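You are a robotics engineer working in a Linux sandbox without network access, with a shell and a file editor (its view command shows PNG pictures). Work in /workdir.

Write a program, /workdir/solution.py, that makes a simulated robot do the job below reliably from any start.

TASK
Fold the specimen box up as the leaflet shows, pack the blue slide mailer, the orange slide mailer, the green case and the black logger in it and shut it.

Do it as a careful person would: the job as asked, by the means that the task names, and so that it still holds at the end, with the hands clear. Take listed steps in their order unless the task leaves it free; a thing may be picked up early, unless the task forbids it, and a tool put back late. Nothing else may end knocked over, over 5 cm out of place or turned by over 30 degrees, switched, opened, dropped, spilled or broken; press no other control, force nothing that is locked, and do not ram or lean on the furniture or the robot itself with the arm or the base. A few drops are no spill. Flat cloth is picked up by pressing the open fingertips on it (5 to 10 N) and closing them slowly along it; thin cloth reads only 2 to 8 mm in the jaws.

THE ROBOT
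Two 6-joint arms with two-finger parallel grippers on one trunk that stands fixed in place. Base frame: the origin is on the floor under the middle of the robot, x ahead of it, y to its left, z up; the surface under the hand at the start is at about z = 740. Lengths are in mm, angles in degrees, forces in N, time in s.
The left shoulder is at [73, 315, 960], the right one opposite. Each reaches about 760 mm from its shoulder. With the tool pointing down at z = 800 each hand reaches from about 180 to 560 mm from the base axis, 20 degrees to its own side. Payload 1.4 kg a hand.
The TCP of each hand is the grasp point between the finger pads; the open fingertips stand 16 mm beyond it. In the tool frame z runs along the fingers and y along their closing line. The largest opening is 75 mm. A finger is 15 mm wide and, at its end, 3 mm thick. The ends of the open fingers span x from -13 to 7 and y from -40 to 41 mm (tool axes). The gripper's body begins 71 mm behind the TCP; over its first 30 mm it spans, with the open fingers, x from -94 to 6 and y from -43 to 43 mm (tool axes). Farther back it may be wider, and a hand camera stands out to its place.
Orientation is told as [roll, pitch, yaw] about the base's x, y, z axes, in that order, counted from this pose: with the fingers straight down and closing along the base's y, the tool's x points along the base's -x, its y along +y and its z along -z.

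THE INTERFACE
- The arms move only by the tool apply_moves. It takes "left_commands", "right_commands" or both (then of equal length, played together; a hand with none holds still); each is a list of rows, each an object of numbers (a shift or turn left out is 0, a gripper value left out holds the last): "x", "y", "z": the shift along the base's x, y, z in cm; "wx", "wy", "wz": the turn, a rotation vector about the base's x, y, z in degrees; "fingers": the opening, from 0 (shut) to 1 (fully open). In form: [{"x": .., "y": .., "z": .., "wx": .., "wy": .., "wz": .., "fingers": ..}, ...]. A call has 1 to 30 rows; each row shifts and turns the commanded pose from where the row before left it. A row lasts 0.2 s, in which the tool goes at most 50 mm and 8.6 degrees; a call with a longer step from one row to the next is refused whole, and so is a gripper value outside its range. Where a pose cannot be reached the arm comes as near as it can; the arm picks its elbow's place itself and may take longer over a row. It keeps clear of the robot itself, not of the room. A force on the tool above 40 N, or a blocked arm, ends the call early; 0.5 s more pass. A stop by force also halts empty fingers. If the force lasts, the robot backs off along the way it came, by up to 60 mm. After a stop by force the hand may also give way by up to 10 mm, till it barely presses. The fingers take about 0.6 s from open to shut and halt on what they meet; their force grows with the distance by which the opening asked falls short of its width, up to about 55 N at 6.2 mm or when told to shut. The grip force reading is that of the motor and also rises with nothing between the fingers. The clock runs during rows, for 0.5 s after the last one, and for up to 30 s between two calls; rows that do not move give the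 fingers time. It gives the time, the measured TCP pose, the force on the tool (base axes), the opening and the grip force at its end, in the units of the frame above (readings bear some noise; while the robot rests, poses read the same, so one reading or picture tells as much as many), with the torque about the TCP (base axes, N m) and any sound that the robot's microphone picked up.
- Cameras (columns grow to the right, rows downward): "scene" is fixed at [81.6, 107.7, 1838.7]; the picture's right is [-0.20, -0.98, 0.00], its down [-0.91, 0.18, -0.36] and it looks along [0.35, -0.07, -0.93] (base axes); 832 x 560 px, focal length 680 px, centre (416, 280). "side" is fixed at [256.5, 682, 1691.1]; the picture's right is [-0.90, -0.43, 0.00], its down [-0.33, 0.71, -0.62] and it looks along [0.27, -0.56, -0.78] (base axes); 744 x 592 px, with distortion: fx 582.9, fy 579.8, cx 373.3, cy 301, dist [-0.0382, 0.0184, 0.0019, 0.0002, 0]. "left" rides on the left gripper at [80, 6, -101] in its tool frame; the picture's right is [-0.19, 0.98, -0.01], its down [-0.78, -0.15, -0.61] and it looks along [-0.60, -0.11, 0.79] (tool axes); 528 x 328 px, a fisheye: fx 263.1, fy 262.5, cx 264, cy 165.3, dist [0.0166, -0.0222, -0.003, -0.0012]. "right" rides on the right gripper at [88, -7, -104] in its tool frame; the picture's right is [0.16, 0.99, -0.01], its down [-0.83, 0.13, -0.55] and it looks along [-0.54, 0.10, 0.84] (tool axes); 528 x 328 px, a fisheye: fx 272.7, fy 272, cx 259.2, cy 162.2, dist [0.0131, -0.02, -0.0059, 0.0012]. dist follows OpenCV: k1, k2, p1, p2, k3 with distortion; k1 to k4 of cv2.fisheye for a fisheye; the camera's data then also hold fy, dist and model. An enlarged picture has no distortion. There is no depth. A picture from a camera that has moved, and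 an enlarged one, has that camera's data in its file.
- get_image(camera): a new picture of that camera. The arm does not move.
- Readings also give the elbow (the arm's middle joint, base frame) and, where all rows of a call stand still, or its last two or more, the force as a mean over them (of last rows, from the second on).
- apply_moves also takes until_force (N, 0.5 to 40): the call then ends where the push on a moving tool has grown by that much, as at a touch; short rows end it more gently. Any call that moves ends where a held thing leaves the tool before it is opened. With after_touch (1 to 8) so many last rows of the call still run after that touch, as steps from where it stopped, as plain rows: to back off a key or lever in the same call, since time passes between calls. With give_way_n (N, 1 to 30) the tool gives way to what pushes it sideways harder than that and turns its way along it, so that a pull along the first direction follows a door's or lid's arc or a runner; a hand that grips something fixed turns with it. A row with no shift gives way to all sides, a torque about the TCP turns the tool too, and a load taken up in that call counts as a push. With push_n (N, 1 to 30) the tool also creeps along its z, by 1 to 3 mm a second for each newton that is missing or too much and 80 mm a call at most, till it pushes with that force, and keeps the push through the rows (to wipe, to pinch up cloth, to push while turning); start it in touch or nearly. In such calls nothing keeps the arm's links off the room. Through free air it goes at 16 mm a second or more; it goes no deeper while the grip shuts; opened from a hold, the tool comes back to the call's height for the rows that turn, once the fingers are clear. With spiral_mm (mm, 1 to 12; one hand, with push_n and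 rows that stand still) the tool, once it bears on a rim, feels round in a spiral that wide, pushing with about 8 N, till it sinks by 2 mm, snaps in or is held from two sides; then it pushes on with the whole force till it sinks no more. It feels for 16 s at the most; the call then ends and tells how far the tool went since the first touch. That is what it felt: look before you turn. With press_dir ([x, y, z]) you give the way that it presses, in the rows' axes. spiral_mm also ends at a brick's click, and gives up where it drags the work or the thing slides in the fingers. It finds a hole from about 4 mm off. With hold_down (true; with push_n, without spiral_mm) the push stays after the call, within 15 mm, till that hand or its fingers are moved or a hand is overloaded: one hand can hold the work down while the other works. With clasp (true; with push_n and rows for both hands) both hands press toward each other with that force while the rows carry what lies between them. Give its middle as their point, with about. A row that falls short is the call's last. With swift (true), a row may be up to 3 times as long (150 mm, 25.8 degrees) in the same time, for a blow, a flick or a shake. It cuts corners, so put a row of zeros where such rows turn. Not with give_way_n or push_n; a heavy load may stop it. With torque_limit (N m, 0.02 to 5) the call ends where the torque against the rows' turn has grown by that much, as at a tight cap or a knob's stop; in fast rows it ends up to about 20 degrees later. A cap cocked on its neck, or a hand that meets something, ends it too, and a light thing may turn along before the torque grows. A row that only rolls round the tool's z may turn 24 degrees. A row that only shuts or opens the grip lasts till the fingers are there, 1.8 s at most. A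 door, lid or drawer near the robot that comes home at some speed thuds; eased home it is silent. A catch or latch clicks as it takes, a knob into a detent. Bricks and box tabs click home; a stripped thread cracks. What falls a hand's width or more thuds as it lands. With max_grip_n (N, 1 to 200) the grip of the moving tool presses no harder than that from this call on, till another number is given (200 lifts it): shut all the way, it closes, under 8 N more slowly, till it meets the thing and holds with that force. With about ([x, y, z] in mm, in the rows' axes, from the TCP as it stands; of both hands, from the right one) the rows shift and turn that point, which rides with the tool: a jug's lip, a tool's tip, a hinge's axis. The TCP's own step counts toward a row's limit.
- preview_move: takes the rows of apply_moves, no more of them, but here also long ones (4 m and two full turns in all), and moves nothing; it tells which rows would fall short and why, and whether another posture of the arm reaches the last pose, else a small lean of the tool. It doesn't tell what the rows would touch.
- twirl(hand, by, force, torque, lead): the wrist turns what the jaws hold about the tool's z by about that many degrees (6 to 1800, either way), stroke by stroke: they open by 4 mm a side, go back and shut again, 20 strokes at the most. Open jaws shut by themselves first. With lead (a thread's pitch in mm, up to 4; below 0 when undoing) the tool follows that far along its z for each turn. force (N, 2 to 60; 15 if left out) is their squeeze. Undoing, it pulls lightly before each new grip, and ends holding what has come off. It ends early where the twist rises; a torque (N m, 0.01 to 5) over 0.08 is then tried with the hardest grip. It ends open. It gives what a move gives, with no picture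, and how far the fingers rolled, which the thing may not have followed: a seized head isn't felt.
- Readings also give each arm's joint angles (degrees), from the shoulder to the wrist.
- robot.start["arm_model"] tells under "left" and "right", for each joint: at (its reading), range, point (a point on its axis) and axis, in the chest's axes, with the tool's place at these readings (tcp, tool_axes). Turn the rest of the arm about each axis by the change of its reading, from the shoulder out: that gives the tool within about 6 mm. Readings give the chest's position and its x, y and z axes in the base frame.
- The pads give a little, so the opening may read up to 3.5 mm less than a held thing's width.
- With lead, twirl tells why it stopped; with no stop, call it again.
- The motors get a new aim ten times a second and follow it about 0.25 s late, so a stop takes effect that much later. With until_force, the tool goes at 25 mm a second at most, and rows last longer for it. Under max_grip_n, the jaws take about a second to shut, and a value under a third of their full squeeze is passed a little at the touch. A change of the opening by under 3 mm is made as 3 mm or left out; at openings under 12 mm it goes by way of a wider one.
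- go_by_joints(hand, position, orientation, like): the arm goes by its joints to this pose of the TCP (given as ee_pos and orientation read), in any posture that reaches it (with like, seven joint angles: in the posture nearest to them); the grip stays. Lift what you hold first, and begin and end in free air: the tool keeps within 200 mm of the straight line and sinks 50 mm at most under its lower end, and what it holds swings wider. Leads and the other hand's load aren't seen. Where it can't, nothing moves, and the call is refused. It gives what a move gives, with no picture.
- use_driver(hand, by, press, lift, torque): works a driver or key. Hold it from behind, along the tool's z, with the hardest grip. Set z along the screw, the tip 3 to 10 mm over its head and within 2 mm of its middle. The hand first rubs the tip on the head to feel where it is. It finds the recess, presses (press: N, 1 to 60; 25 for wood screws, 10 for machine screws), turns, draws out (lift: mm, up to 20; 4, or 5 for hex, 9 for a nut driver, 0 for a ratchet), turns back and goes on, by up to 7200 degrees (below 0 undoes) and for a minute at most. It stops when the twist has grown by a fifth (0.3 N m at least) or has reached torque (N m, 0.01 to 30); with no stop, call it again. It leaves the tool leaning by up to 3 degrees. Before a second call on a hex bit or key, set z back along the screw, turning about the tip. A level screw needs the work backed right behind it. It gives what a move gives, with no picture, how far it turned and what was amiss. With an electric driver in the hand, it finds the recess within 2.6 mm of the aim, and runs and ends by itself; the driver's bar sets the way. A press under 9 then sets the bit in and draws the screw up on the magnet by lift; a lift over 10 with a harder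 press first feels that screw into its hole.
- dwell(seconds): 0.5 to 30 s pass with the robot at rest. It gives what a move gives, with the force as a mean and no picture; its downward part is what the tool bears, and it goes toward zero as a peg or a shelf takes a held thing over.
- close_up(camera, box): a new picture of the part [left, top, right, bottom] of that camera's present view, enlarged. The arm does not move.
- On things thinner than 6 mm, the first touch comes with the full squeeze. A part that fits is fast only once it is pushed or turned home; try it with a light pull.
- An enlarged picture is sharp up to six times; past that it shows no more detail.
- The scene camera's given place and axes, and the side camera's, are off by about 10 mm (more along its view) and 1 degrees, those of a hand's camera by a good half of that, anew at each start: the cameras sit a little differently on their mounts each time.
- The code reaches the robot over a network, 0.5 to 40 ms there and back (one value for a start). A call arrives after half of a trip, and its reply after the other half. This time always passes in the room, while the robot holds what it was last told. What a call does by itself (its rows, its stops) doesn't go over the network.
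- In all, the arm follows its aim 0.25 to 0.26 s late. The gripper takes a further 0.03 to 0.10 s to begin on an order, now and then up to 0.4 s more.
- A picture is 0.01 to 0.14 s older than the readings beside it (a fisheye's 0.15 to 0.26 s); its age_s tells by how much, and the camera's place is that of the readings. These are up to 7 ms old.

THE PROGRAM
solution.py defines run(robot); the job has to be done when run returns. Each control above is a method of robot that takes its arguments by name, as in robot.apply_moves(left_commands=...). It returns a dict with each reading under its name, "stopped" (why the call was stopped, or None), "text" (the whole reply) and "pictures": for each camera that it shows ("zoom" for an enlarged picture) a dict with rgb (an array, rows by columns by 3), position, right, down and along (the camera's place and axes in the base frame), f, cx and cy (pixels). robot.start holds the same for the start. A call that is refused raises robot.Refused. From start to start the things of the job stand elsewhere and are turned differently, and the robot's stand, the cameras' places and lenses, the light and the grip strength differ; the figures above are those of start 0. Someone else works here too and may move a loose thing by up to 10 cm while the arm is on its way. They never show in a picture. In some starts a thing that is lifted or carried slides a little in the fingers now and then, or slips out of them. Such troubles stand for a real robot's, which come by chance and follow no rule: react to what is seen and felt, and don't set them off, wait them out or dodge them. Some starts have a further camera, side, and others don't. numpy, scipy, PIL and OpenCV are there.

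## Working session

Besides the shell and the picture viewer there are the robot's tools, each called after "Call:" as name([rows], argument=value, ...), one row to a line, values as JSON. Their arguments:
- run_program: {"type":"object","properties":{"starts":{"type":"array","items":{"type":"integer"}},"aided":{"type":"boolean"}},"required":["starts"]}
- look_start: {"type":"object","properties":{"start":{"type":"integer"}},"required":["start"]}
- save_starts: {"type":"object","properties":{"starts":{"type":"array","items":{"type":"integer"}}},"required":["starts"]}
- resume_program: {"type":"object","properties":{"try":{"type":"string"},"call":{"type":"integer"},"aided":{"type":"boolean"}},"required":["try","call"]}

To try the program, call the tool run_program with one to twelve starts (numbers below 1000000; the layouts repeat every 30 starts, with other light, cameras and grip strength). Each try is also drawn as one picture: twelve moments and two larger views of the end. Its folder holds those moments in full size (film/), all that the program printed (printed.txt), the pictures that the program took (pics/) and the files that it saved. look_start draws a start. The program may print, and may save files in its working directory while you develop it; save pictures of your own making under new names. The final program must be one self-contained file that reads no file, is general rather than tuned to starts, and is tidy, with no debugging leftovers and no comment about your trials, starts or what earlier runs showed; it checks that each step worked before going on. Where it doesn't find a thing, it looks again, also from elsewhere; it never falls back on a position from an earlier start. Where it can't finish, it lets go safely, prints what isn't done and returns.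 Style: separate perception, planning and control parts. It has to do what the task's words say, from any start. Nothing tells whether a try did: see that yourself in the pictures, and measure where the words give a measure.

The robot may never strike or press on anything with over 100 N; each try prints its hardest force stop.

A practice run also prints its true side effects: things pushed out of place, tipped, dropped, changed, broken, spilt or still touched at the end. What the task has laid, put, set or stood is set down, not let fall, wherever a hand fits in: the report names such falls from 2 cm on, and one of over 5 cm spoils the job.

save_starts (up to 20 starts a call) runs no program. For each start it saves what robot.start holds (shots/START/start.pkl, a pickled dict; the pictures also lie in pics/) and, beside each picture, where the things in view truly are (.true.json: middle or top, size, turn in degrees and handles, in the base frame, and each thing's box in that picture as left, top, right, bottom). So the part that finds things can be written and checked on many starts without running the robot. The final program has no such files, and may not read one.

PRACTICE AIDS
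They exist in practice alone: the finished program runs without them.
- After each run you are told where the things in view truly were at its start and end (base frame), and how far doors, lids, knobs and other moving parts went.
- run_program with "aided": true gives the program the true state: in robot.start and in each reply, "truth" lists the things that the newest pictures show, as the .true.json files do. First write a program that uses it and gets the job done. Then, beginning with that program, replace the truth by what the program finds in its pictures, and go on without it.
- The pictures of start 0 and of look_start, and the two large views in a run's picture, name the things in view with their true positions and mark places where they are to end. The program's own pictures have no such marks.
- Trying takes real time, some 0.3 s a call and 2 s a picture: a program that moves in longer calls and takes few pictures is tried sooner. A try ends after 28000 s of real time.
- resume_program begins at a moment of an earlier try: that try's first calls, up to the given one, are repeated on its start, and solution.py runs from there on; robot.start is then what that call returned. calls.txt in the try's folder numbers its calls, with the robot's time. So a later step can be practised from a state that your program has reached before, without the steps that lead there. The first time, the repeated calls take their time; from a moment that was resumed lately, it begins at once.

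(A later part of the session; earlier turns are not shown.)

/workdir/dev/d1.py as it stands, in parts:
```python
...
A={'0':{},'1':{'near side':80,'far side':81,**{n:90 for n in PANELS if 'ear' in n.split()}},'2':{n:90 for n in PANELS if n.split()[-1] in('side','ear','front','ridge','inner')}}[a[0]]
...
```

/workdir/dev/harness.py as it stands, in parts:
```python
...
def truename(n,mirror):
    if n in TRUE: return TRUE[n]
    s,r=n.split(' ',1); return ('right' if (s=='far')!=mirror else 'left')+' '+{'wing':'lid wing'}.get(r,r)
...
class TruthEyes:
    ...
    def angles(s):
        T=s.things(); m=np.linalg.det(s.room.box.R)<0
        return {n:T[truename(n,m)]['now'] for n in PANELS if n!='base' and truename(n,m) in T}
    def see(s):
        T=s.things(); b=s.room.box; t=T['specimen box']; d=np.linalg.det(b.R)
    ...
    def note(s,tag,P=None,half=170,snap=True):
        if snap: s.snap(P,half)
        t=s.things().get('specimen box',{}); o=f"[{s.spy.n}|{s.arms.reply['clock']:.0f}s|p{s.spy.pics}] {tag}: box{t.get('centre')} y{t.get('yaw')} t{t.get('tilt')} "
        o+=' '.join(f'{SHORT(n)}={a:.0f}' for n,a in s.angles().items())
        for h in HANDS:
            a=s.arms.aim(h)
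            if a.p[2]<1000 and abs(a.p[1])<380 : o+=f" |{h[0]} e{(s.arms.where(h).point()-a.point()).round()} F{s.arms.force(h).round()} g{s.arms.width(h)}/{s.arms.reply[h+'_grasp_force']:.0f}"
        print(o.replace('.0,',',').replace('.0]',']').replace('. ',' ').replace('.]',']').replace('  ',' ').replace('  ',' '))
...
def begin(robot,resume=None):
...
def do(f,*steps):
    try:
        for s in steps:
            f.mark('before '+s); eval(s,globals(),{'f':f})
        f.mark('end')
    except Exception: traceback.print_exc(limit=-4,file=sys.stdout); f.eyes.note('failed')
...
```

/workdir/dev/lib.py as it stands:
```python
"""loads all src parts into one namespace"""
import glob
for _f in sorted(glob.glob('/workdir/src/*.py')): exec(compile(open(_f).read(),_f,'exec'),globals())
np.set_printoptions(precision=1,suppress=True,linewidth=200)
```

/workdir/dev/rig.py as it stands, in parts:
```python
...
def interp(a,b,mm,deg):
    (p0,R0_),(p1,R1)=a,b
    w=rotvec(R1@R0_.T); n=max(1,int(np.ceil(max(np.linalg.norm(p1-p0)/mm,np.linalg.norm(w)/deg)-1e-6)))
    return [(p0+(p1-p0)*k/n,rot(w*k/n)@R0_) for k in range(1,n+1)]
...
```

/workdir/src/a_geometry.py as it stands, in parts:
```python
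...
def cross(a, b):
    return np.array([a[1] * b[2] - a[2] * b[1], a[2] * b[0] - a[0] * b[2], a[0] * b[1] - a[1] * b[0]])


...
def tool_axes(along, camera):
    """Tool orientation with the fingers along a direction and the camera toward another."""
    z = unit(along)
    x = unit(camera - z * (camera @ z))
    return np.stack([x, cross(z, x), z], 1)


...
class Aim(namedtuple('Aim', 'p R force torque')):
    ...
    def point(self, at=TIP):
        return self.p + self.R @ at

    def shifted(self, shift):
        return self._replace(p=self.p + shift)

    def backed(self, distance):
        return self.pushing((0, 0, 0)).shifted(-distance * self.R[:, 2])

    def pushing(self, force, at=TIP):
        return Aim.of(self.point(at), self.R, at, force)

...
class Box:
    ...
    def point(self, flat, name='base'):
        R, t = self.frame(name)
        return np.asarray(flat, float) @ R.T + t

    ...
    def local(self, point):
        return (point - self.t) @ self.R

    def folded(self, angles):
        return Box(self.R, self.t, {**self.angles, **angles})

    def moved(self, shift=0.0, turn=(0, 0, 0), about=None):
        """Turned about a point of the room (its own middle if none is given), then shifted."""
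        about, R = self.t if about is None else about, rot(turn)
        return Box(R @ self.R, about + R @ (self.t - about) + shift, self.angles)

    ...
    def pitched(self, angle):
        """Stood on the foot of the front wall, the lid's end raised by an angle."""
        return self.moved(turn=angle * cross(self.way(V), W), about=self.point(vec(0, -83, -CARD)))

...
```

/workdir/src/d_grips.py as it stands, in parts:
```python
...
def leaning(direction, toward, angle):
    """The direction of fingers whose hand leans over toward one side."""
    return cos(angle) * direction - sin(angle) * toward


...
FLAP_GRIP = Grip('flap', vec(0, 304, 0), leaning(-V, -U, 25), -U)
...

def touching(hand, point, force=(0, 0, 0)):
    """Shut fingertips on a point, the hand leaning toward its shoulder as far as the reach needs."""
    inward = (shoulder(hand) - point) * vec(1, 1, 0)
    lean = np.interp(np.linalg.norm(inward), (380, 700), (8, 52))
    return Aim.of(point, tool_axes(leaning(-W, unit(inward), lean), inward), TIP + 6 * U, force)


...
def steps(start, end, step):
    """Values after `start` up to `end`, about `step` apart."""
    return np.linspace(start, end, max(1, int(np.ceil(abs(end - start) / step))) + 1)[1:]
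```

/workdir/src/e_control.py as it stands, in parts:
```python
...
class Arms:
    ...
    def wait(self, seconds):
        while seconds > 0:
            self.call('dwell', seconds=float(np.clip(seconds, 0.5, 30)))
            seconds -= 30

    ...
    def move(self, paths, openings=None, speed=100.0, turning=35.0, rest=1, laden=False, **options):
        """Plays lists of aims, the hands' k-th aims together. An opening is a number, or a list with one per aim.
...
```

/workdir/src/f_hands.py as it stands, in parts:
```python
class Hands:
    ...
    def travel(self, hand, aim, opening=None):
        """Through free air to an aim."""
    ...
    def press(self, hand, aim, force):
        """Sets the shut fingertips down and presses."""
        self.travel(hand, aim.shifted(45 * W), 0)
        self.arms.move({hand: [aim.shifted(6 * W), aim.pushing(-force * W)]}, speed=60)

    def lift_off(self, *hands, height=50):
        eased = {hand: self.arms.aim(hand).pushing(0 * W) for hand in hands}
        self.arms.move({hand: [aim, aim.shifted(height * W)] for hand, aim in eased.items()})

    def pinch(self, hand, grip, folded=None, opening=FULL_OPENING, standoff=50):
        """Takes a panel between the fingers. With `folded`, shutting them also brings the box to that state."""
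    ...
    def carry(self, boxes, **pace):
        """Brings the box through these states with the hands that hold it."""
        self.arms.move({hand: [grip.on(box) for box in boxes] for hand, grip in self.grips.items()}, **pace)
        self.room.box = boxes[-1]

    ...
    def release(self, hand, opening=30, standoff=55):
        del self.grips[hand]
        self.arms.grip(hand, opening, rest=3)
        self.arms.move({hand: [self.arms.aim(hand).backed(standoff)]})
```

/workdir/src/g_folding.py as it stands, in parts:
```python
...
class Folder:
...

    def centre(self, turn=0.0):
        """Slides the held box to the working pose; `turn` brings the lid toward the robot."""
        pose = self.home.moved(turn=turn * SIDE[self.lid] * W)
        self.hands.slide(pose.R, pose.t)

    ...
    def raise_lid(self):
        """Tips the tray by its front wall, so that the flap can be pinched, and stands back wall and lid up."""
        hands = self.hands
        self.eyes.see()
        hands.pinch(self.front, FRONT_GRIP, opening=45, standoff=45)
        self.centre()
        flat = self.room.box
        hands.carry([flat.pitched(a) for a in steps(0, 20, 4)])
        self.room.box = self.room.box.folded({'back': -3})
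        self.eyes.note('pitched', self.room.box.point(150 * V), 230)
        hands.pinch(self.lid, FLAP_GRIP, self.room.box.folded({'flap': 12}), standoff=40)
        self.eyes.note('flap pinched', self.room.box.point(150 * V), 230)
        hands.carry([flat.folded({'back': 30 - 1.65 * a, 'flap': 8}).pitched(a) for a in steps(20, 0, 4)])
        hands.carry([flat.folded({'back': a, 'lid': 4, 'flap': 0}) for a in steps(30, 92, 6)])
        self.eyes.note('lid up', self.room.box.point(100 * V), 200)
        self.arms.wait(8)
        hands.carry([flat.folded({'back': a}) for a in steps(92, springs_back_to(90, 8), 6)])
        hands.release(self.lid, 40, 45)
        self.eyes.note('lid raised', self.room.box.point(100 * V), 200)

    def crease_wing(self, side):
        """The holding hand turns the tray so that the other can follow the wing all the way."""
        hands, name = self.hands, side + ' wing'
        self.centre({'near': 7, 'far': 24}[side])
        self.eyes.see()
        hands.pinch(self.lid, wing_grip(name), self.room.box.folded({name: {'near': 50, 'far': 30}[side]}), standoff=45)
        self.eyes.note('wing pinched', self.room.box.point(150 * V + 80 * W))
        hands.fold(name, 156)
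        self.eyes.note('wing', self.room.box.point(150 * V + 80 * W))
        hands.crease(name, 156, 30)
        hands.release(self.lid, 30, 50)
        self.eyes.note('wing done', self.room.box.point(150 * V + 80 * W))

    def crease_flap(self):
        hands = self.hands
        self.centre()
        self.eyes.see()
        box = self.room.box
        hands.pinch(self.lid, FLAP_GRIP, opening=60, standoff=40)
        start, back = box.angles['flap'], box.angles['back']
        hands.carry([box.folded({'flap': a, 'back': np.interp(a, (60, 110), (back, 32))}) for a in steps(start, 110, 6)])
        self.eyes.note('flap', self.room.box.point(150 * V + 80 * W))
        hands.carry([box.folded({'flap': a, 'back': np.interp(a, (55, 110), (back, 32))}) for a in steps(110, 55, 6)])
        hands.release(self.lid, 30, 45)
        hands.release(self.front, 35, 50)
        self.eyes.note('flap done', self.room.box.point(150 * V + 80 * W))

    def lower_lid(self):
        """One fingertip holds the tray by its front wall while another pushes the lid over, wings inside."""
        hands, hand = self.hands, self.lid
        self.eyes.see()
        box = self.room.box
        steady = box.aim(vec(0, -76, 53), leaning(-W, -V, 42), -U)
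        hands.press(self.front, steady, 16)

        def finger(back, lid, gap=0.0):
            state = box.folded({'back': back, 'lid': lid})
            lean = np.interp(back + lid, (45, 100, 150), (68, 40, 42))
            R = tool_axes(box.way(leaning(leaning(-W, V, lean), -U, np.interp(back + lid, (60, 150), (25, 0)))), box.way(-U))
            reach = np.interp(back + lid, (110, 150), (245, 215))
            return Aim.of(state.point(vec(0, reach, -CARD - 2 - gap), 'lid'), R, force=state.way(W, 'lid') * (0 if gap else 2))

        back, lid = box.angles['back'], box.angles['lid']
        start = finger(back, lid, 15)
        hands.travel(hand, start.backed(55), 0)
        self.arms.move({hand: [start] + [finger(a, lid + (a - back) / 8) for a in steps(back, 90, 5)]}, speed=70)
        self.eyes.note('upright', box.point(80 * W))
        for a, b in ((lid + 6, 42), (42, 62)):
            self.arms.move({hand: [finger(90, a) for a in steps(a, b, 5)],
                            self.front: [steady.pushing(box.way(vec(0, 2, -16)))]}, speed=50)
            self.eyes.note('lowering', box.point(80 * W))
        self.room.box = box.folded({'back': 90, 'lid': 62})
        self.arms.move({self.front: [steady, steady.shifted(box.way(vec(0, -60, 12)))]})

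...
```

View /workdir/pics/m.png

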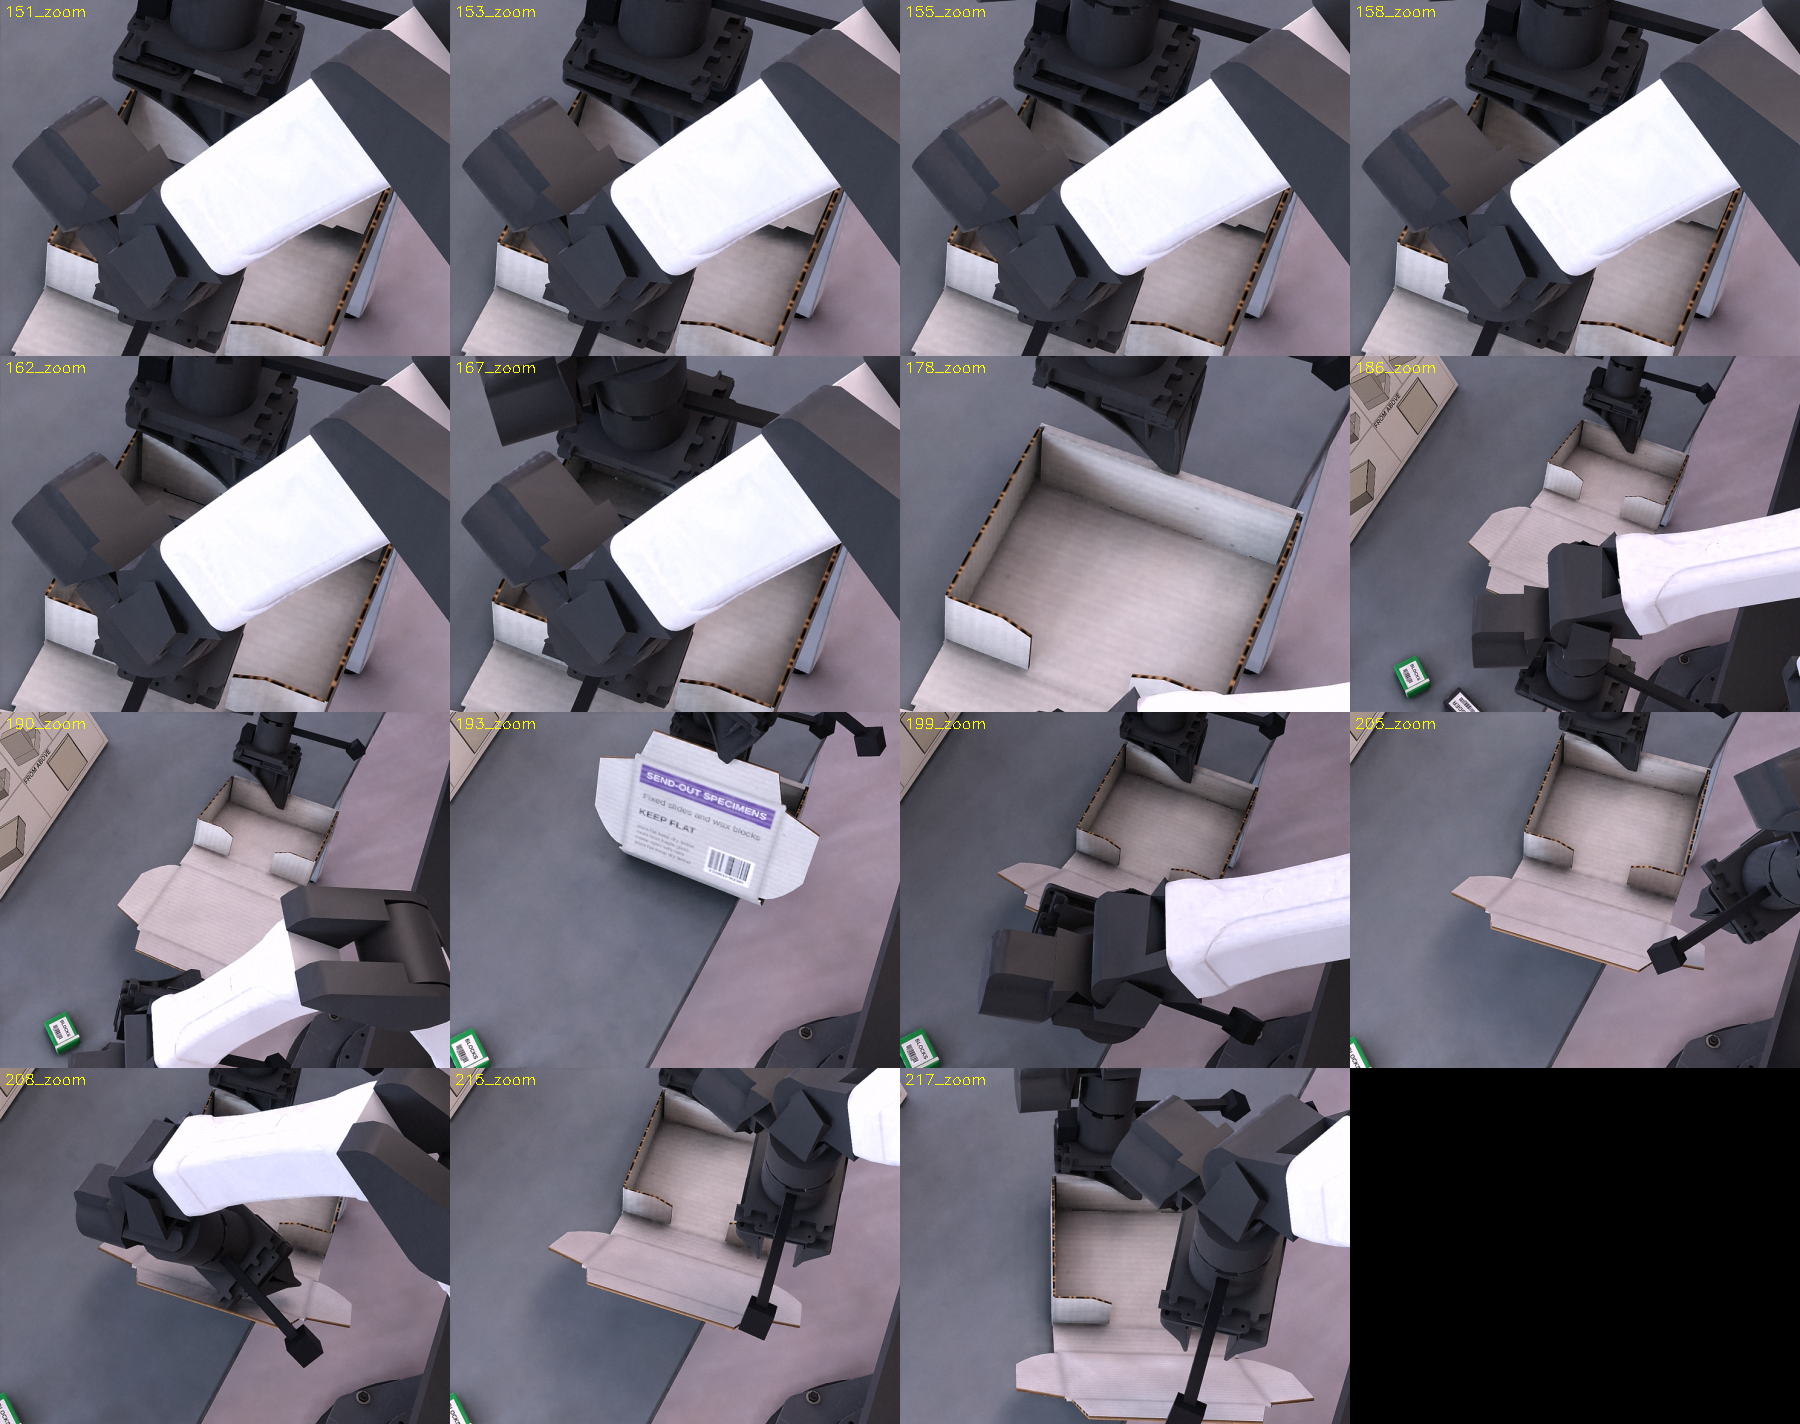

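```bash
cd /workdir && python3 - <<'E'
import re
s=open('dev/harness.py').read()
s=s.replace("""        return {n:T[truename(n,m)]['now'] for n in PANELS if n!='base' and truename(n,m) in T}
""","""        A={n:T[truename(n,m)]['now'] for n in PANELS if n!='base' and truename(n,m) in T}
        t=T.get('specimen box')
        if 'back' not in A and 'lid' in A and t and t['tilt']<3:
            b=Box(rot(t['yaw']*W),vec(*t['centre'])); c=b.local(vec(*T['lid']['centre']))
            g=np.arange(-10,110,0.5); A['back']=g[np.argmin([np.linalg.norm(b.local(b.folded({'back':a,'lid':A['lid']}).point(209*V,'lid'))[1:]-c[1:]) for a in g])]
        return A
""")
open('dev/harness.py','w').write(s)
E
cat dev/dry.py dev/d1.py; grep -n "" runs/035_start0/calls.txt | sed -n '160,168p'
```

```text
from lib import *
import pickle, inspect
def start_reply(s=0):
    return pickle.load(open(f'/workdir/shots/{s}/start.pkl','rb'))
def boxblend(a,b,k):
    if a is b: return a
    w=turn_of(b.R@a.R.T); R=rot(w)
    if np.linalg.norm(w)<3: t=a.t+k*(b.t-a.t)
    else:
        ax=unit(w); d=b.t-R@a.t; dp=d-ax*(ax@d); c=np.linalg.lstsq(np.eye(3)-R,dp,rcond=1e-6)[0]; t=c+rot(k*w)@(a.t-c)+k*ax*(ax@d)
    return Box(rot(k*w)@a.R,t,{n:a.angles[n]+k*(b.angles[n]-a.angles[n]) for n in PANELS})
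CN=['upper','elbow','fore','cuff','j5','j5b','cyl','body','body','stalk','cam']+['fing','fing','crank']*2
def pair(P):
    k=np.linspace(0,1,9)[:,None]; A,B=[p.ends[:,None,0]+(p.ends[:,None,1]-p.ends[:,None,0])*k for p in (P['left'],P['right'])]
    d=np.linalg.norm(A[:,None,:,None]-B[None,:,None,:],axis=-1).min((2,3))-CAPSULE_RADIUS[:,None]-CAPSULE_RADIUS
    i,j=np.unravel_index(d.argmin(),d.shape); return CN[i]+'/'+CN[j]
class DryArms(Arms):
    """kinematic check only"""
    def __init__(s,reply):
        class R: start=reply
        super().__init__(R); s.trace=[]; s.frames=[]; s.time=0
    def call(s,c,**k): s.time+=k.get('seconds',0); return s.reply
    def where(s,h): return s.aim(h)
    def width(s,h): return max(s.arm[h].opening,2)
    def _commands(s,aims):
        s.time+=.2
        for h,a in aims.items():
            arm=s.arm[h]; arm.q,room=inverse(h,a.p,a.R); arm.aim=a; arm.room=room
        s.trace.append({h:(a.q,a.opening,getattr(a,'room',99)) for h,a in s.arm.items()}); return aims
    def move(s,*a,**k):
        s.flush(); s.before=s.room.box; s.boxes=None
        fr=inspect.stack(0)[1]
        if fr.function=='carry': s.boxes=fr.frame.f_locals['boxes']; k=dict(speed=1e5,turning=1e5)
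        super().move(*a,**k)
    def _play(s,plan,l,o):
        rows=plan[0]
        f=[x for x in inspect.stack(0)[2:] if x.function not in('move','grip','<lambda>','<module>')]; s.time+=.8
        s.tag='<'.join(f'{x.function}:{x.lineno}' for x in f[:3]); s.hands=list(rows)
        s.trace.append({h:(a.q,a.opening,getattr(a,'room',99)) for h,a in s.arm.items()})
    def flush(s):
        T=s.trace; s.trace=[]
        if not T: return
        m={}
        def low(k,v,x=''):
            if v<m.get(k,(1e9,))[0]: m[k]=(v,x)
        for i,t in enumerate(T):
            if i%2 and i<len(T)-1: continue
            b=s.boxes[min(i,len(s.boxes)-1)] if s.boxes else boxblend(s.before,s.room.box,min(1,(i+1)/max(1,len(T)-1))); P={h:Posture(h,q,o) for h,(q,o,_) in t.items()}
            g=P['left'].gap_to_arm(P['right'])-25; low('arms',g,pair(P) if g<0 else '')
            for h in HANDS:
                if h in s.hands:
                    low(h[0]+' room',t[h][2]-9,str(t[h][0].round())); low(h[0]+' plate',P[h].gap_to_plate()-25)
                    c,r=P[h].balls(True); low(h[0]+' table',(c[:,2]-r)[r>0].min()-s.room.table-8)
                c,r=P[h].balls(True); far=np.r_[np.ones((r>0).sum(),bool),np.tile(FINGER_SKIN[:,2]<-25,2)]
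                for n in PANELS:
                    lo,hi=PANELS[n].outline.min(0),PANELS[n].outline.max(0); mid=b.point([*(lo+hi)/2,0],n)
                    be=np.abs((c-mid)@b.frame(n)[0])-vec(*(hi-lo)/2,CARD); d=np.linalg.norm(np.maximum(be,0),axis=1)+np.minimum(be.max(1),0)-r
                    low(f'{h[0]} {n}',d[far].min()-3,'body' if r[far][d[far].argmin()]>0 else 'fing')
        bad={k:v for k,v in m.items() if v[0]<0 and not(v[1]=='fing' and v[0]<-3.5 and any(k[2:]==g.panel for g in s.grips.values()))}
        s.frames.append((s.tag,T[-1],s.room.box))
        if bad: print(len(s.frames)-1,s.tag,'|',', '.join(f'{k} {v[0]:.0f} {v[1]}' for k,v in bad.items()))
class DryEyes:
    def __getattr__(s,n): return lambda *a,**k: None
def setup(cx=400,lid='left',angles={},y=0):
    room=Room(); room.table=740; s=SIDE[lid]; room.box=Box(np.diag([1.,s,1]),vec(cx,y*s,741.5)).folded(angles)
    arms=DryArms(start_reply()); arms.room=room; hands=Hands(arms,room); arms.grips=hands.grips; return Folder(hands,DryEyes(),lid)
def draw(frames,path='/workdir/pics/m.png',cols=4,S=0.62):
    ims=[]
    for tag,t,b in frames:
        im=np.full((660,430,3),255,np.uint8)
        for k,f in enumerate((lambda P:np.stack([215-P[...,1]*S,330-(P[...,0]-130)*S],-1),lambda P:np.stack([215-P[...,1]*S,650-(P[...,2]-730)*S],-1))):
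            for h,col in(('left',(200,120,0)),('right',(0,120,220))):
                P=Posture(h,*t[h][:2]); ov=im.copy()
                for e,r in list(zip(P.ends,CAPSULE_RADIUS))[2:FINGERS_FROM]: a,c=f(e).astype(int); cv2.line(ov,tuple(a),tuple(c),col,int(2*r*S))
                for g in np.split(P.fingers,2): cv2.fillConvexPoly(ov,cv2.convexHull(f(g).astype(np.int32)),(40,40,40))
                im=cv2.addWeighted(im,.6,ov,.4,0)
            for n,p in PANELS.items(): cv2.polylines(im,[f(b.point(np.c_[p.outline,np.zeros(len(p.outline))],n)).astype(np.int32)],True,(0,130,0),1,cv2.LINE_AA)
        cv2.line(im,(0,311),(430,311),(0,0,255),1); cv2.putText(im,tag,(4,12),0,.45,(0,0,0)); ims.append(im)
    while len(ims)%cols: ims.append(0*im+255)
    cv2.imwrite(path,np.vstack([np.hstack(ims[i:i+cols]) for i in range(0,len(ims),cols)]))
from dry import *
import sys,traceback
a=sys.argv[1]
A={'0':{},'1':{'near side':80,'far side':81,**{n:90 for n in PANELS if 'ear' in n.split()}},'2':{n:90 for n in PANELS if n.split()[-1] in('side','ear','front','ridge','inner')}}[a[0]]
f=setup(395,'left',A)
try:
    if a[0]=='0': f.raise_blank(); f.fold_near_wall(); f.fold_far_wall(); f.fold_ears('front'); f.fold_ears('back')
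    elif a[0]=='1': f.raise_front(); f.roll_front(); f.lock_front()
    else: f.raise_lid(); f.crease_wing('near'); f.crease_wing('far'); f.crease_flap(); f.lower_lid(); f.tuck_flap()
except Trouble: traceback.print_exc(limit=-3)
f.arms.flush(); print('time',f.arms.time,len(f.arms.frames))
if len(sys.argv)>2: draw([f.arms.frames[int(i)] for i in sys.argv[2:]])
160:160 450.7 s dwell
161:161 453.3 s apply_moves
162:162 454.6 s apply_moves
163:163 455.9 s apply_moves
164:164 456.0 s close_up
165:165 457.7 s apply_moves
166:166 464.4 s apply_moves
167:167 466.7 s apply_moves
168:168 468.3 s apply_moves
```

```bash
cd /workdir
python3 - <<'E'
s=open('src/g_folding.py').read()
a=s.index("        hands.carry([flat.folded({'back': 30 - 1.65 * a")
b=s.index("        hands.release(self.lid, 40, 45)\n        self.eyes.note('lid raised'")
s=s[:a]+"""        hands.carry([flat.folded({**lid_slope(30 - 1.65 * a), 'flap': 8}).pitched(a) for a in steps(20, 0, 4)])
        hands.carry([flat.folded(lid_slope(a)) for a in steps(30, 108, 6)])
        self.eyes.note('lid up', self.room.box.point(100 * V), 200)
        self.arms.wait(8)
        hands.carry([flat.folded(lid_slope(a)) for a in steps(108, 52, 6)])
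"""+s[b:]
a=s.index("    def crease_flap(self):")
s=s[:a]+'''    def crease_flap(self):
        hands = self.hands
        self.centre()
        self.eyes.see()
        box = self.room.box
        hands.pinch(self.lid, FLAP_GRIP, opening=60, standoff=40)
        start, slope = box.angles['flap'], box.angles['back'] + box.angles['lid']
        hands.carry([box.folded({'flap': a, **lid_slope(np.interp(a, (60, 110), (slope, 34)))}) for a in steps(start, 110, 6)])
        self.eyes.note('flap', self.room.box.point(150 * V + 80 * W))
        hands.carry([box.folded({'flap': a, **lid_slope(np.interp(a, (55, 110), (slope, 34)))}) for a in steps(110, 55, 6)])
        hands.release(self.lid, 30, 45)
        hands.release(self.front, 35, 50)
        self.eyes.note('flap done', self.room.box.point(150 * V + 80 * W))

    def lower_lid(self):
        """One fingertip holds the tray by its front wall; the other hand pushes back wall and lid over, wings inside."""
        hands, arms, hand = self.hands, self.arms, self.lid
        self.eyes.see()
        box = self.room.box
        steady = box.aim(vec(0, -76, 53), leaning(-W, -V, 42), -U)
        hands.press(self.front, steady, 16)
        back, lid = box.angles['back'], box.angles['lid']
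        start, opening = behind_lid(box, 15)
        hands.travel(hand, start.backed(55), opening)
        arms.move({hand: [start]}, speed=70)
        rising = [(a, np.interp(a, (back, 58, 90), (lid, 42, 40))) for a in steps(back, 90, 5)]
        for angles in (rising[:-4], rising[-4:], [(90, a) for a in steps(40, 62, 5)]):
            moves = [behind_lid(box.folded({'back': a, 'lid': b})) for a, b in angles]
            arms.move({hand: [aim for aim, _ in moves], self.front: [steady.pushing(box.way(vec(0, 2, -16)))]},
                      {hand: [opening for _, opening in moves]}, speed=50)
            self.eyes.note('lowering', box.point(80 * W))
        self.room.box = box.folded({'back': 90, 'lid': 62})
        arms.move({self.front: [steady, steady.shifted(box.way(vec(0, -60, 12)))]})

    def tuck_flap(self):
        """The front hand straddles the lid's edge, folds the flap in against the other hand's stop and shuts the lid."""
        hands, arms, hand = self.hands, self.arms, self.front
        self.eyes.see()
        box = self.room.box

        def straddle(lid, flap, gap=0.0, push=0.0):
            """One fingertip lies on the lid and the other on the flap."""
            state = box.folded({'back': 90, 'lid': lid, 'flap': flap})
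            top, face = state.point(vec(0, 258, -CARD - gap), 'lid'), state.point(vec(0, 308, -CARD - gap), 'flap')
            along = cross(box.way(U), top - face)
            R = tool_axes(along * -np.sign(along[2]), box.way(-U))
            return Aim.of((top + face) / 2, R, force=box.way(vec(0, push, 0 if gap else -2))), np.linalg.norm(top - face)

        def play(moves, **others):
            arms.move({hand: [aim for aim, _ in moves], **others}, {hand: [opening for _, opening in moves]}, speed=40)

        lid, flap = box.angles['lid'], box.angles['flap']
        R = tool_axes(box.way(leaning(-W, -V, 35)), box.way(-U))
        inner_tip = TIP + np.sign(R[:, 1] @ box.way(V)) * 35 * V
        hold = Aim.of(box.point(vec(0, 270, -CARD), 'lid'), R, inner_tip)
        hands.travel(hand, hold.shifted(35 * W), 70)
        lower = Aim.of(box.folded({'back': 90, 'lid': 68}).point(vec(0, 270, -CARD), 'lid'), R, inner_tip, -2 * W)
        stop = arms.aim(self.lid).pushing(0 * W)
        arms.move({hand: [hold, lower], self.lid: [arms.aim(self.lid), stop]}, speed=40)
        self.eyes.note('taken', box.point(60 * W))
        self.room.box = box.folded({'back': 90, 'lid': 68})
        angles = steps(flap, 108, 8)
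        pushes = np.interp(angles, (flap, 108), (1, 8))
        lower_tip = TIP - np.sign(stop.R[2, 1]) * FULL_OPENING / 2 * V
        play([straddle(68, a, push=push) for a, push in zip(angles, pushes)],
             **{self.lid: [stop.pushing(box.way(-push * V), lower_tip) for push in pushes]})
        self.eyes.note('flap in', box.point(60 * W))
        play([straddle(a, 108, push=8) for a in steps(68, 79, 3)])
        self.eyes.note('tucked', box.point(60 * W))
        R = tool_axes(box.way(leaning(-W, -V, 20)), box.way(-U))
        inner_tip = TIP + np.sign(R[:, 1] @ box.way(V)) * 30 * V
        down = [Aim.of(box.folded({'back': 90, 'lid': a}).point(vec(0, 258, -CARD), 'lid'), R, inner_tip, -force * W)
                for a, force in ((80, 2), (85, 4), (90, 6), (90, 14))]
        arms.move({hand: down, self.lid: [stop]}, {hand: [60]}, speed=30)
        self.eyes.note('shut', box.point(60 * W))
        arms.move({self.lid: [stop.backed(60)]})
        arms.wait(20)
        hands.lift_off(hand, height=70)
        self.eyes.note('off', box.point(60 * W))
        arms.wait(10)
        self.eyes.note('later', box.point(60 * W))
'''
open('src/g_folding.py','w').write(s)
s=open('src/d_grips.py').read()
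s=s.replace('''def touching(''','''def lid_slope(angle):
    """How the two creases share a lift of the lid by its end."""
    return {'back': 0.59 * angle, 'lid': 0.41 * angle}


def behind_lid(box, gap=0.0):
    """Aim and opening of a hand with one fingertip on the lid's outside and the other, in the end, on the back wall."""
    back, lid = box.angles['back'], box.angles['lid']
    span, below = FULL_OPENING + 3, 25.0
    astride = np.sqrt(span ** 2 - (below * sin(lid)) ** 2) - below * cos(lid)
    reach = np.interp(back, (45, 80), (112, astride))
    chord = 90 - lid + np.degrees(np.arcsin(below * sin(lid) / span))
    along = leaning(leaning(-W, V, np.interp(back, (30, 55, 85), (68, 52, chord))), -U, np.interp(back + lid, (60, 150), (25, 10)))
    R = tool_axes(box.way(along), box.way(-U))
    opening = np.interp(back, (40, 70), (20, FULL_OPENING))
    upper_tip = TIP + np.sign(R[2, 1]) * (opening / 2 + CARD) * V
    push = 0 if gap else np.interp(back, (30, 58), (0.3, 1)) * (90 + 2.8 * lid) / reach
    point = box.point(vec(0, 132.5 + reach, -CARD - 1 - gap), 'lid')
    return Aim.of(point, R, upper_tip, push * box.way(W, 'lid')), opening


def touching(''')
open('src/d_grips.py','w').write(s)
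E
cd dev && python3 d1.py 2
```

```text
9 carry:51<raise_lid:219 | arms -18 body/cuff
15 pinch:44<crease_wing:231 | l plate -13 
16 pinch:45<crease_wing:231 | l plate -6 
17 carry:51<fold:63<crease_wing:233 | l lid -1 fing, l flap -22 body
18 carry:51<fold:63<crease:67 | l lid -1 fing, l flap -22 body
19 carry:51<fold:63<crease:69 | l lid -1 fing, l flap -14 body
23 travel:17<pinch:43<crease_wing:231 | l room -2 [ -3.  35.  75.  81.  59. -19.]
26 carry:51<fold:63<crease_wing:233 | l lid -1 fing, l flap -22 body
27 carry:51<fold:63<crease:67 | l lid -1 fing, l flap -22 body
28 carry:51<fold:63<crease:69 | l lid -1 fing, l flap -14 body
45 lower_lid:267 | l lid -25 body, l flap -37 body, l near wing -14 body
46 lower_lid:267 | l lid -36 body, l flap -34 body, l near wing -14 body
47 lower_lid:267 | l lid -22 body, l far wing -0 body
53 tuck_flap:312 | r lid -3 fing, r flap -2 fing
54 tuck_flap:314 | r lid -3 fing
55 lift_off:30<tuck_flap:316 | r lid -3 fing
time 230.39999999999816 56
```

```bash
cd /workdir && python3 - <<'E'
s=open('src/g_folding.py').read()
s=s.replace("""    def centre(self, turn=0.0):""","""    def centre(self, turn=0.0, ahead=0.0):""").replace("pose = self.home.moved(turn=turn * SIDE[self.lid] * W)","pose = self.home.moved(ahead * U, turn * SIDE[self.lid] * W)")
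s=s.replace("self.centre({'near': 7, 'far': 24}[side])","self.centre(*{'near': (5, 15), 'far': (24, 0)}[side])")
s=s.replace("steps(30, 108, 6)","steps(30, 100, 6)").replace("steps(108, 52, 6)","steps(100, 48, 6)")
s=s.replace("""            self.eyes.note('lowering', box.point(80 * W))
        self.room.box = box.folded({'back': 90, 'lid': 62})
""","""            self.room.box = box.folded(dict(zip(('back', 'lid'), angles[-1])))
            self.eyes.note('lowering', box.point(80 * W))
""")
open('src/g_folding.py','w').write(s)
E
cd dev && python3 d1.py 2 17 44 45 46 47 50 51 52
```

```text
15 pinch:44<crease_wing:231 | l plate -5 
17 carry:51<fold:63<crease_wing:233 | l lid -1 fing, l flap -22 body
18 carry:51<fold:63<crease:67 | l lid -1 fing, l flap -22 body
19 carry:51<fold:63<crease:69 | l lid -1 fing, l flap -14 body
23 travel:17<pinch:43<crease_wing:231 | l room -5 [ -5.  38.  69.  84.  56. -22.]
26 carry:51<fold:63<crease_wing:233 | l lid -1 fing, l flap -22 body
27 carry:51<fold:63<crease:67 | l lid -1 fing, l flap -22 body
28 carry:51<fold:63<crease:69 | l lid -1 fing, l flap -14 body
53 tuck_flap:312 | r lid -3 fing, r flap -2 fing
54 tuck_flap:314 | r lid -3 fing
55 lift_off:30<tuck_flap:316 | r lid -3 fing
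time 228.99999999999812 56
```

View /workdir/pics/m.png

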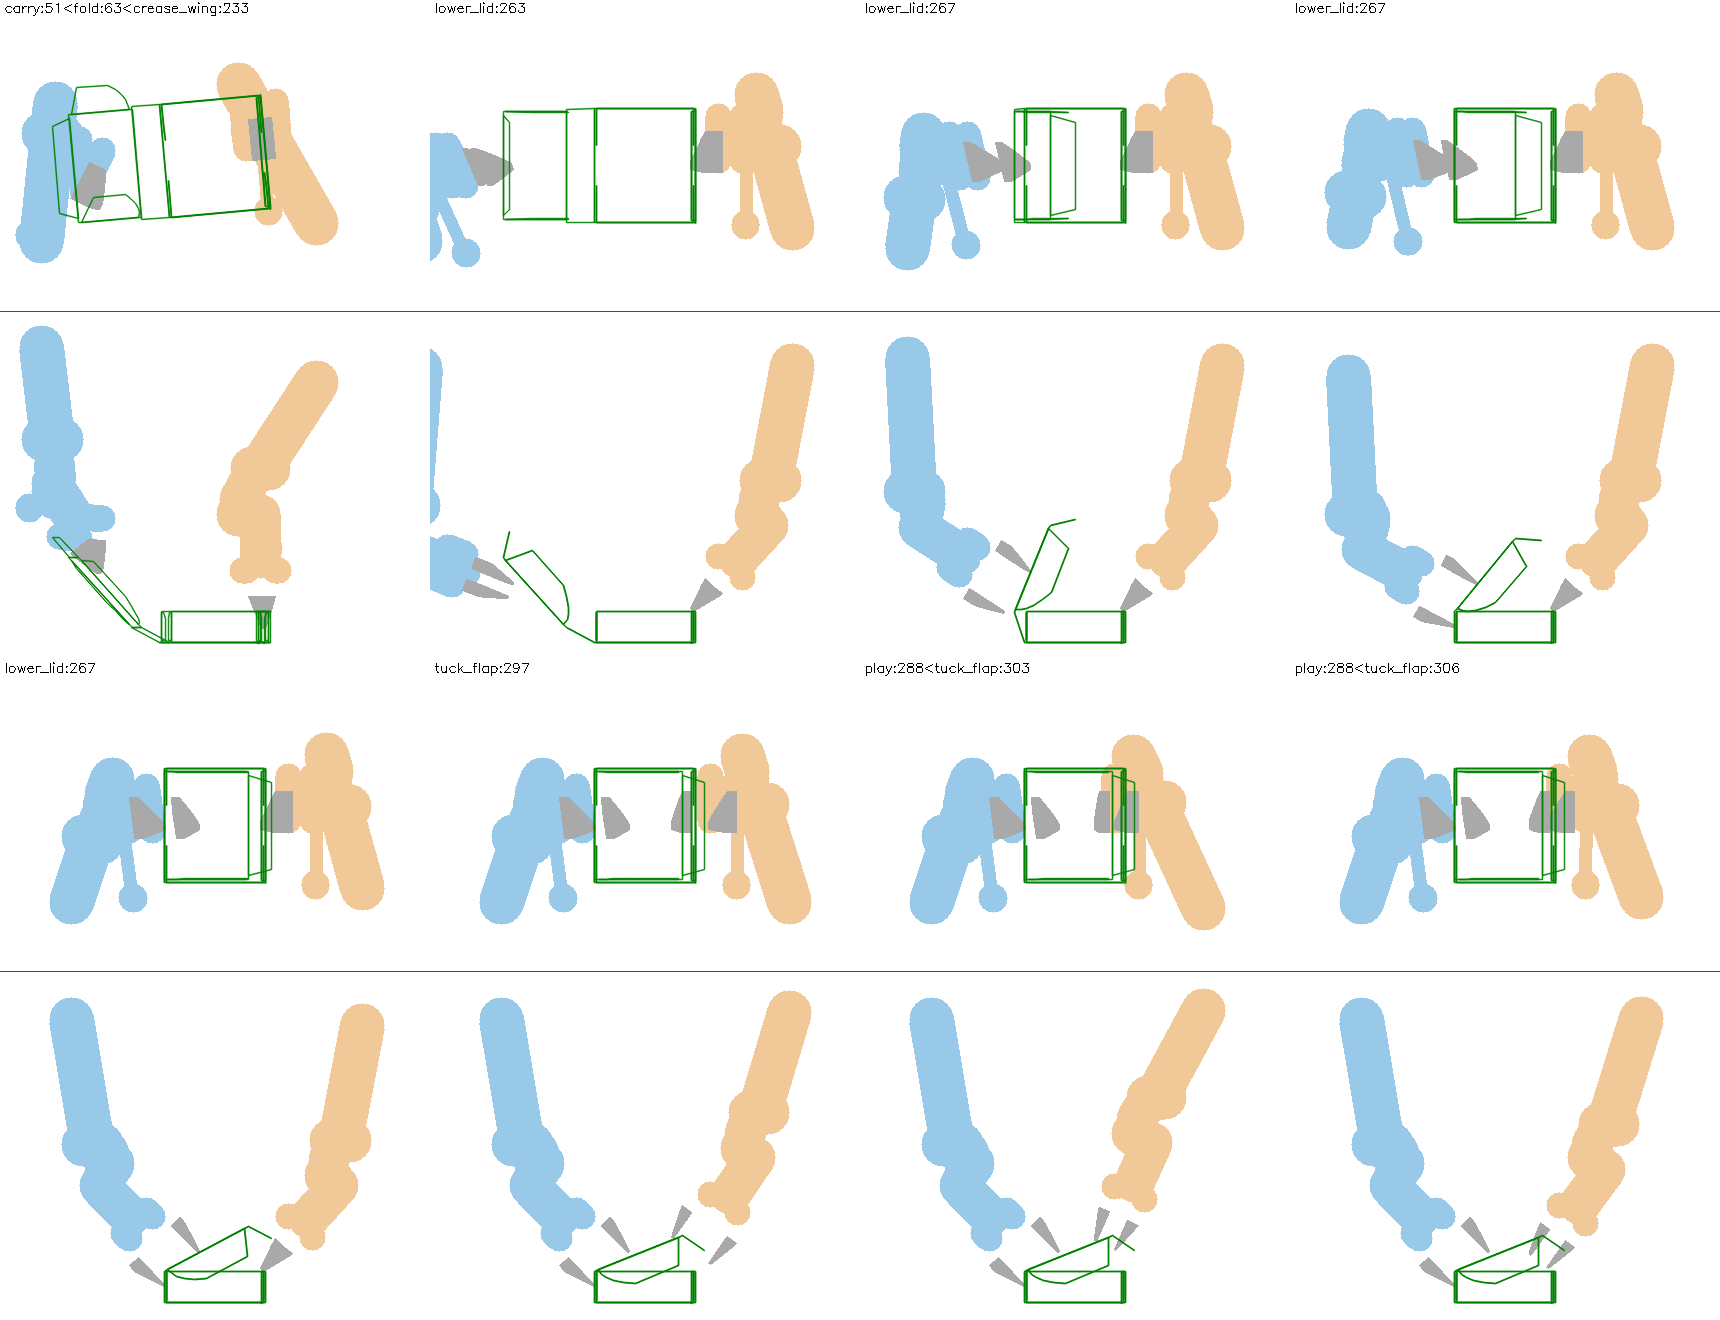

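```bash
cd /workdir && cat > solution.py <<'E'
import sys; sys.path.insert(0,'/workdir/dev')
from harness import *
def run(robot):
    f=begin(robot,'035'); f.eyes.shots=('scene',)
    do(f,"f.raise_lid()","f.crease_wing('near')","f.crease_wing('far')","f.crease_flap()","f.lower_lid()","f.tuck_flap()")
E
```

```text
(no output)
```

Call:
resume_program(try="035_start0", call=146, aided=true)

```text
start 0: the program ran to its end; ended at 516 s after 35 calls; force stops 0; side effects: referral front is still touched; referral inner is still touched; picture: runs/036_start0/film.png
truly, at the start (base frame, mm): specimen box middle [473.0, -13.0, 741.0], turned -7.0 degrees; blue slide mailer middle [622.0, -324.0, 748.0], turned -24.0 degrees; specimen box inside top [473.0, -11.0, 743.0], turned -7.0 degrees; orange slide mailer middle [668.0, 454.0, 748.0], turned -146.0 degrees; green case middle [535.0, 404.0, 749.0], turned 144.0 degrees; black logger middle [449.0, 414.0, 748.0], turned -19.0 degrees; specimen box inner wall middle [453.0, -176.0, 741.0], turned to -0.0 degrees (shut 90.0, open 0.0); specimen box wall top middle [456.0, -148.0, 741.0], turned to -0.0 degrees (shut 90.0, open 0.0); specimen box left front ear middle [344.0, -105.0, 741.0], turned to -0.0 degrees (shut 90.0, open 0.0); specimen box front wall middle [460.0, -119.0, 741.0], turned to -0.0 degrees (shut 90.0, open 0.0); specimen box right front ear middle [576.0, -133.0, 741.0], turned to -0.0 degrees (shut 90.0, open 0.0)
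truly, at the end (base frame, mm): specimen box middle [395.0, 1.0, 742.0], turned 23.0 degrees; blue slide mailer middle [622.0, -324.0, 748.0], turned -24.0 degrees; specimen box inside top [394.0, 3.0, 743.0], turned 23.0 degrees; orange slide mailer middle [668.0, 454.0, 748.0], turned -146.0 degrees; green case middle [535.0, 404.0, 749.0], turned 144.0 degrees; black logger middle [449.0, 414.0, 748.0], turned -19.0 degrees; specimen box inner wall middle [425.0, -68.0, 768.0], turned to 93.8 degrees (shut 90.0, open 0.0); specimen box wall top middle [426.0, -71.0, 793.0], turned to 86.8 degrees (shut 90.0, open 0.0); specimen box front wall middle [428.0, -74.0, 767.0], turned to 89.5 degrees (shut 90.0, open 0.0); specimen box left front ear middle [369.0, -96.0, 768.0], turned to 89.6 degrees (shut 90.0, open 0.0); specimen box right front ear middle [484.0, -46.0, 768.0], turned to 89.6 degrees (shut 90.0, open 0.0); specimen box left side middle [311.0, -36.0, 767.0], turned to 89.1 degrees (shut 90.0, open 0.0); specimen box right side middle [479.0, 37.0, 767.0], turned to 89.1 degrees (shut 90.0, open 0.0); specimen box right lid wing middle [418.0, 217.0, 807.0], turned to 1.2 degrees (shut 90.0, open 0.0); specimen box lid flap middle [292.0, 238.0, 871.0], turned to 0.3 degrees (shut 90.0, open 0.0); specimen box left back ear middle [306.0, 48.0, 767.0], turned to 89.4 degrees (shut 90.0, open 0.0)
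truly, parts that move: specimen box inner wall turns from 90 (shut) to 0 (open) degrees: -0 at the start, -0 to 110.7 on the way, 93.8 at the end; specimen box wall top turns from 90 (shut) to 0 (open) degrees: -0 at the start, -0 to 98.2 on the way, 86.8 at the end; specimen box left front ear turns from 90 (shut) to 0 (open) degrees: -0 at the start, -0 to 94 on the way, 89.6 at the end; specimen box front wall turns from 90 (shut) to 0 (open) degrees: -0 at the start, -0 to 90.6 on the way, 89.5 at the end; specimen box right front ear turns from 90 (shut) to 0 (open) degrees: -0 at the start, -0 to 93.9 on the way, 89.6 at the end; specimen box left back ear turns from 90 (shut) to 0 (open) degrees: 89.4 at the start, 89.4 to 89.4 on the way, 89.4 at the end; specimen box left side turns from 90 (shut) to 0 (open) degrees: 86 at the start, 86 to 90.5 on the way, 89.1 at the end; specimen box back wall turns from 90 (shut) to 0 (open) degrees: 0.6 at the start, 0.6 to 5.6 on the way, 0.6 at the end
```

```bash
cd /workdir && dev/o | sed -E 's/ (front|ridge|inner|fs|ns|ffe|nfe)=(8[6-9]|9[0-4])//g'; dev/m 036 5 380
```

```text
== before f.raise_lid(): call 146
[152|430s|p1] pitched: box[395, -7, 768] y-1.0 t19 fbe=90 nbe=89 |r e[-1 -3 -1] F[0 1 -1] g8.6/54
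[156|437s|p2] flap pinched: box[396, -7, 768] y-1.0 t19 flap=12 |l e[-5 3 -5] F[-1 1 1] g2.0/56 |r e[-1 -3 -1] F[0 0 0] g8.6/55
[159|442s|p3] lid up: box[392, -3, 742] y0.0 t0 lid=66 flap=2 back=34 |l e[-2 11 -4] F[-2 1 0] g1.8/55 |r e[-4 -3 1] F[0 0 0] g8.6/55
[164|456s|p4] lid raised: box[392, -3, 742] y-1.0 t0 fbe=90 nbe=89 |l e[-6 9 -4] F[0 1 0] g39.8/0 |r e[-4 -2 1] F[-1 0 0] g8.6/55
== before f.crease_wing('near'): call 164
[170|470s|p5] wing pinched: box[411, -1, 742] y4.0 t0 lid=33 back=11 |l e[-4 7 -5] F[0 0 0] g0.0/39 |r e[0 -3 0] F[0 1 1] g8.6/55
[172|474s|p6] wing: box[411, -1, 741] y3.0 t0 lid=33 back=11 |l e[-4 9 -5] F[0 1 1] g0.0/40 |r e[1 -2 0] F[1 1 0] g8.6/55
[178|511s|p7] wing done: box[411, -1, 741] y3.0 t0 lid=33 back=11 |l e[-4 9 -4] F[0 0 -1] g30.0/0 |r e[1 -3 0] F[0 0 0] g8.6/56
== before f.crease_wing('far'): call 178
Traceback (most recent call last):
 File "/workdir/src/f_hands.py", line 43, in pinch
 self.travel(hand, around.backed(standoff), opening)
 ~~~~~~~~~~~^^^^^^^^^^^^^^^^^^^^^^^^^^^^^^^^^^^^^^^^
 File "/workdir/src/f_hands.py", line 17, in travel
 self.arms.move({hand: aims}, {hand: opening}, speed=220, turning=45)
 ~~~~~~~~~~~~~~^^^^^^^^^^^^^^^^^^^^^^^^^^^^^^^^^^^^^^^^^^^^^^^^^^^^^^
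 File "/workdir/src/e_control.py", line 106, in move
 self._play(plan + [still] * rest, laden, options)
 ~~~~~~~~~~^^^^^^^^^^^^^^^^^^^^^^^^^^^^^^^^^^^^^^^
 File "/workdir/src/e_control.py", line 170, in _play
 raise (Dropped if 'held thing left' in stop else Trouble)('a move ended early: ' + (stop or 'out of reach'))
lib.Trouble: a move ended early: out of reach
[181|516s|p8] failed: box[395, 1, 742] y23.0 t0 nbe=89 |l e[0 0 0] F[-1 -1 0] g74.8/0 |r e[-1 1 1] F[-1 0 0] g8.6/55
```

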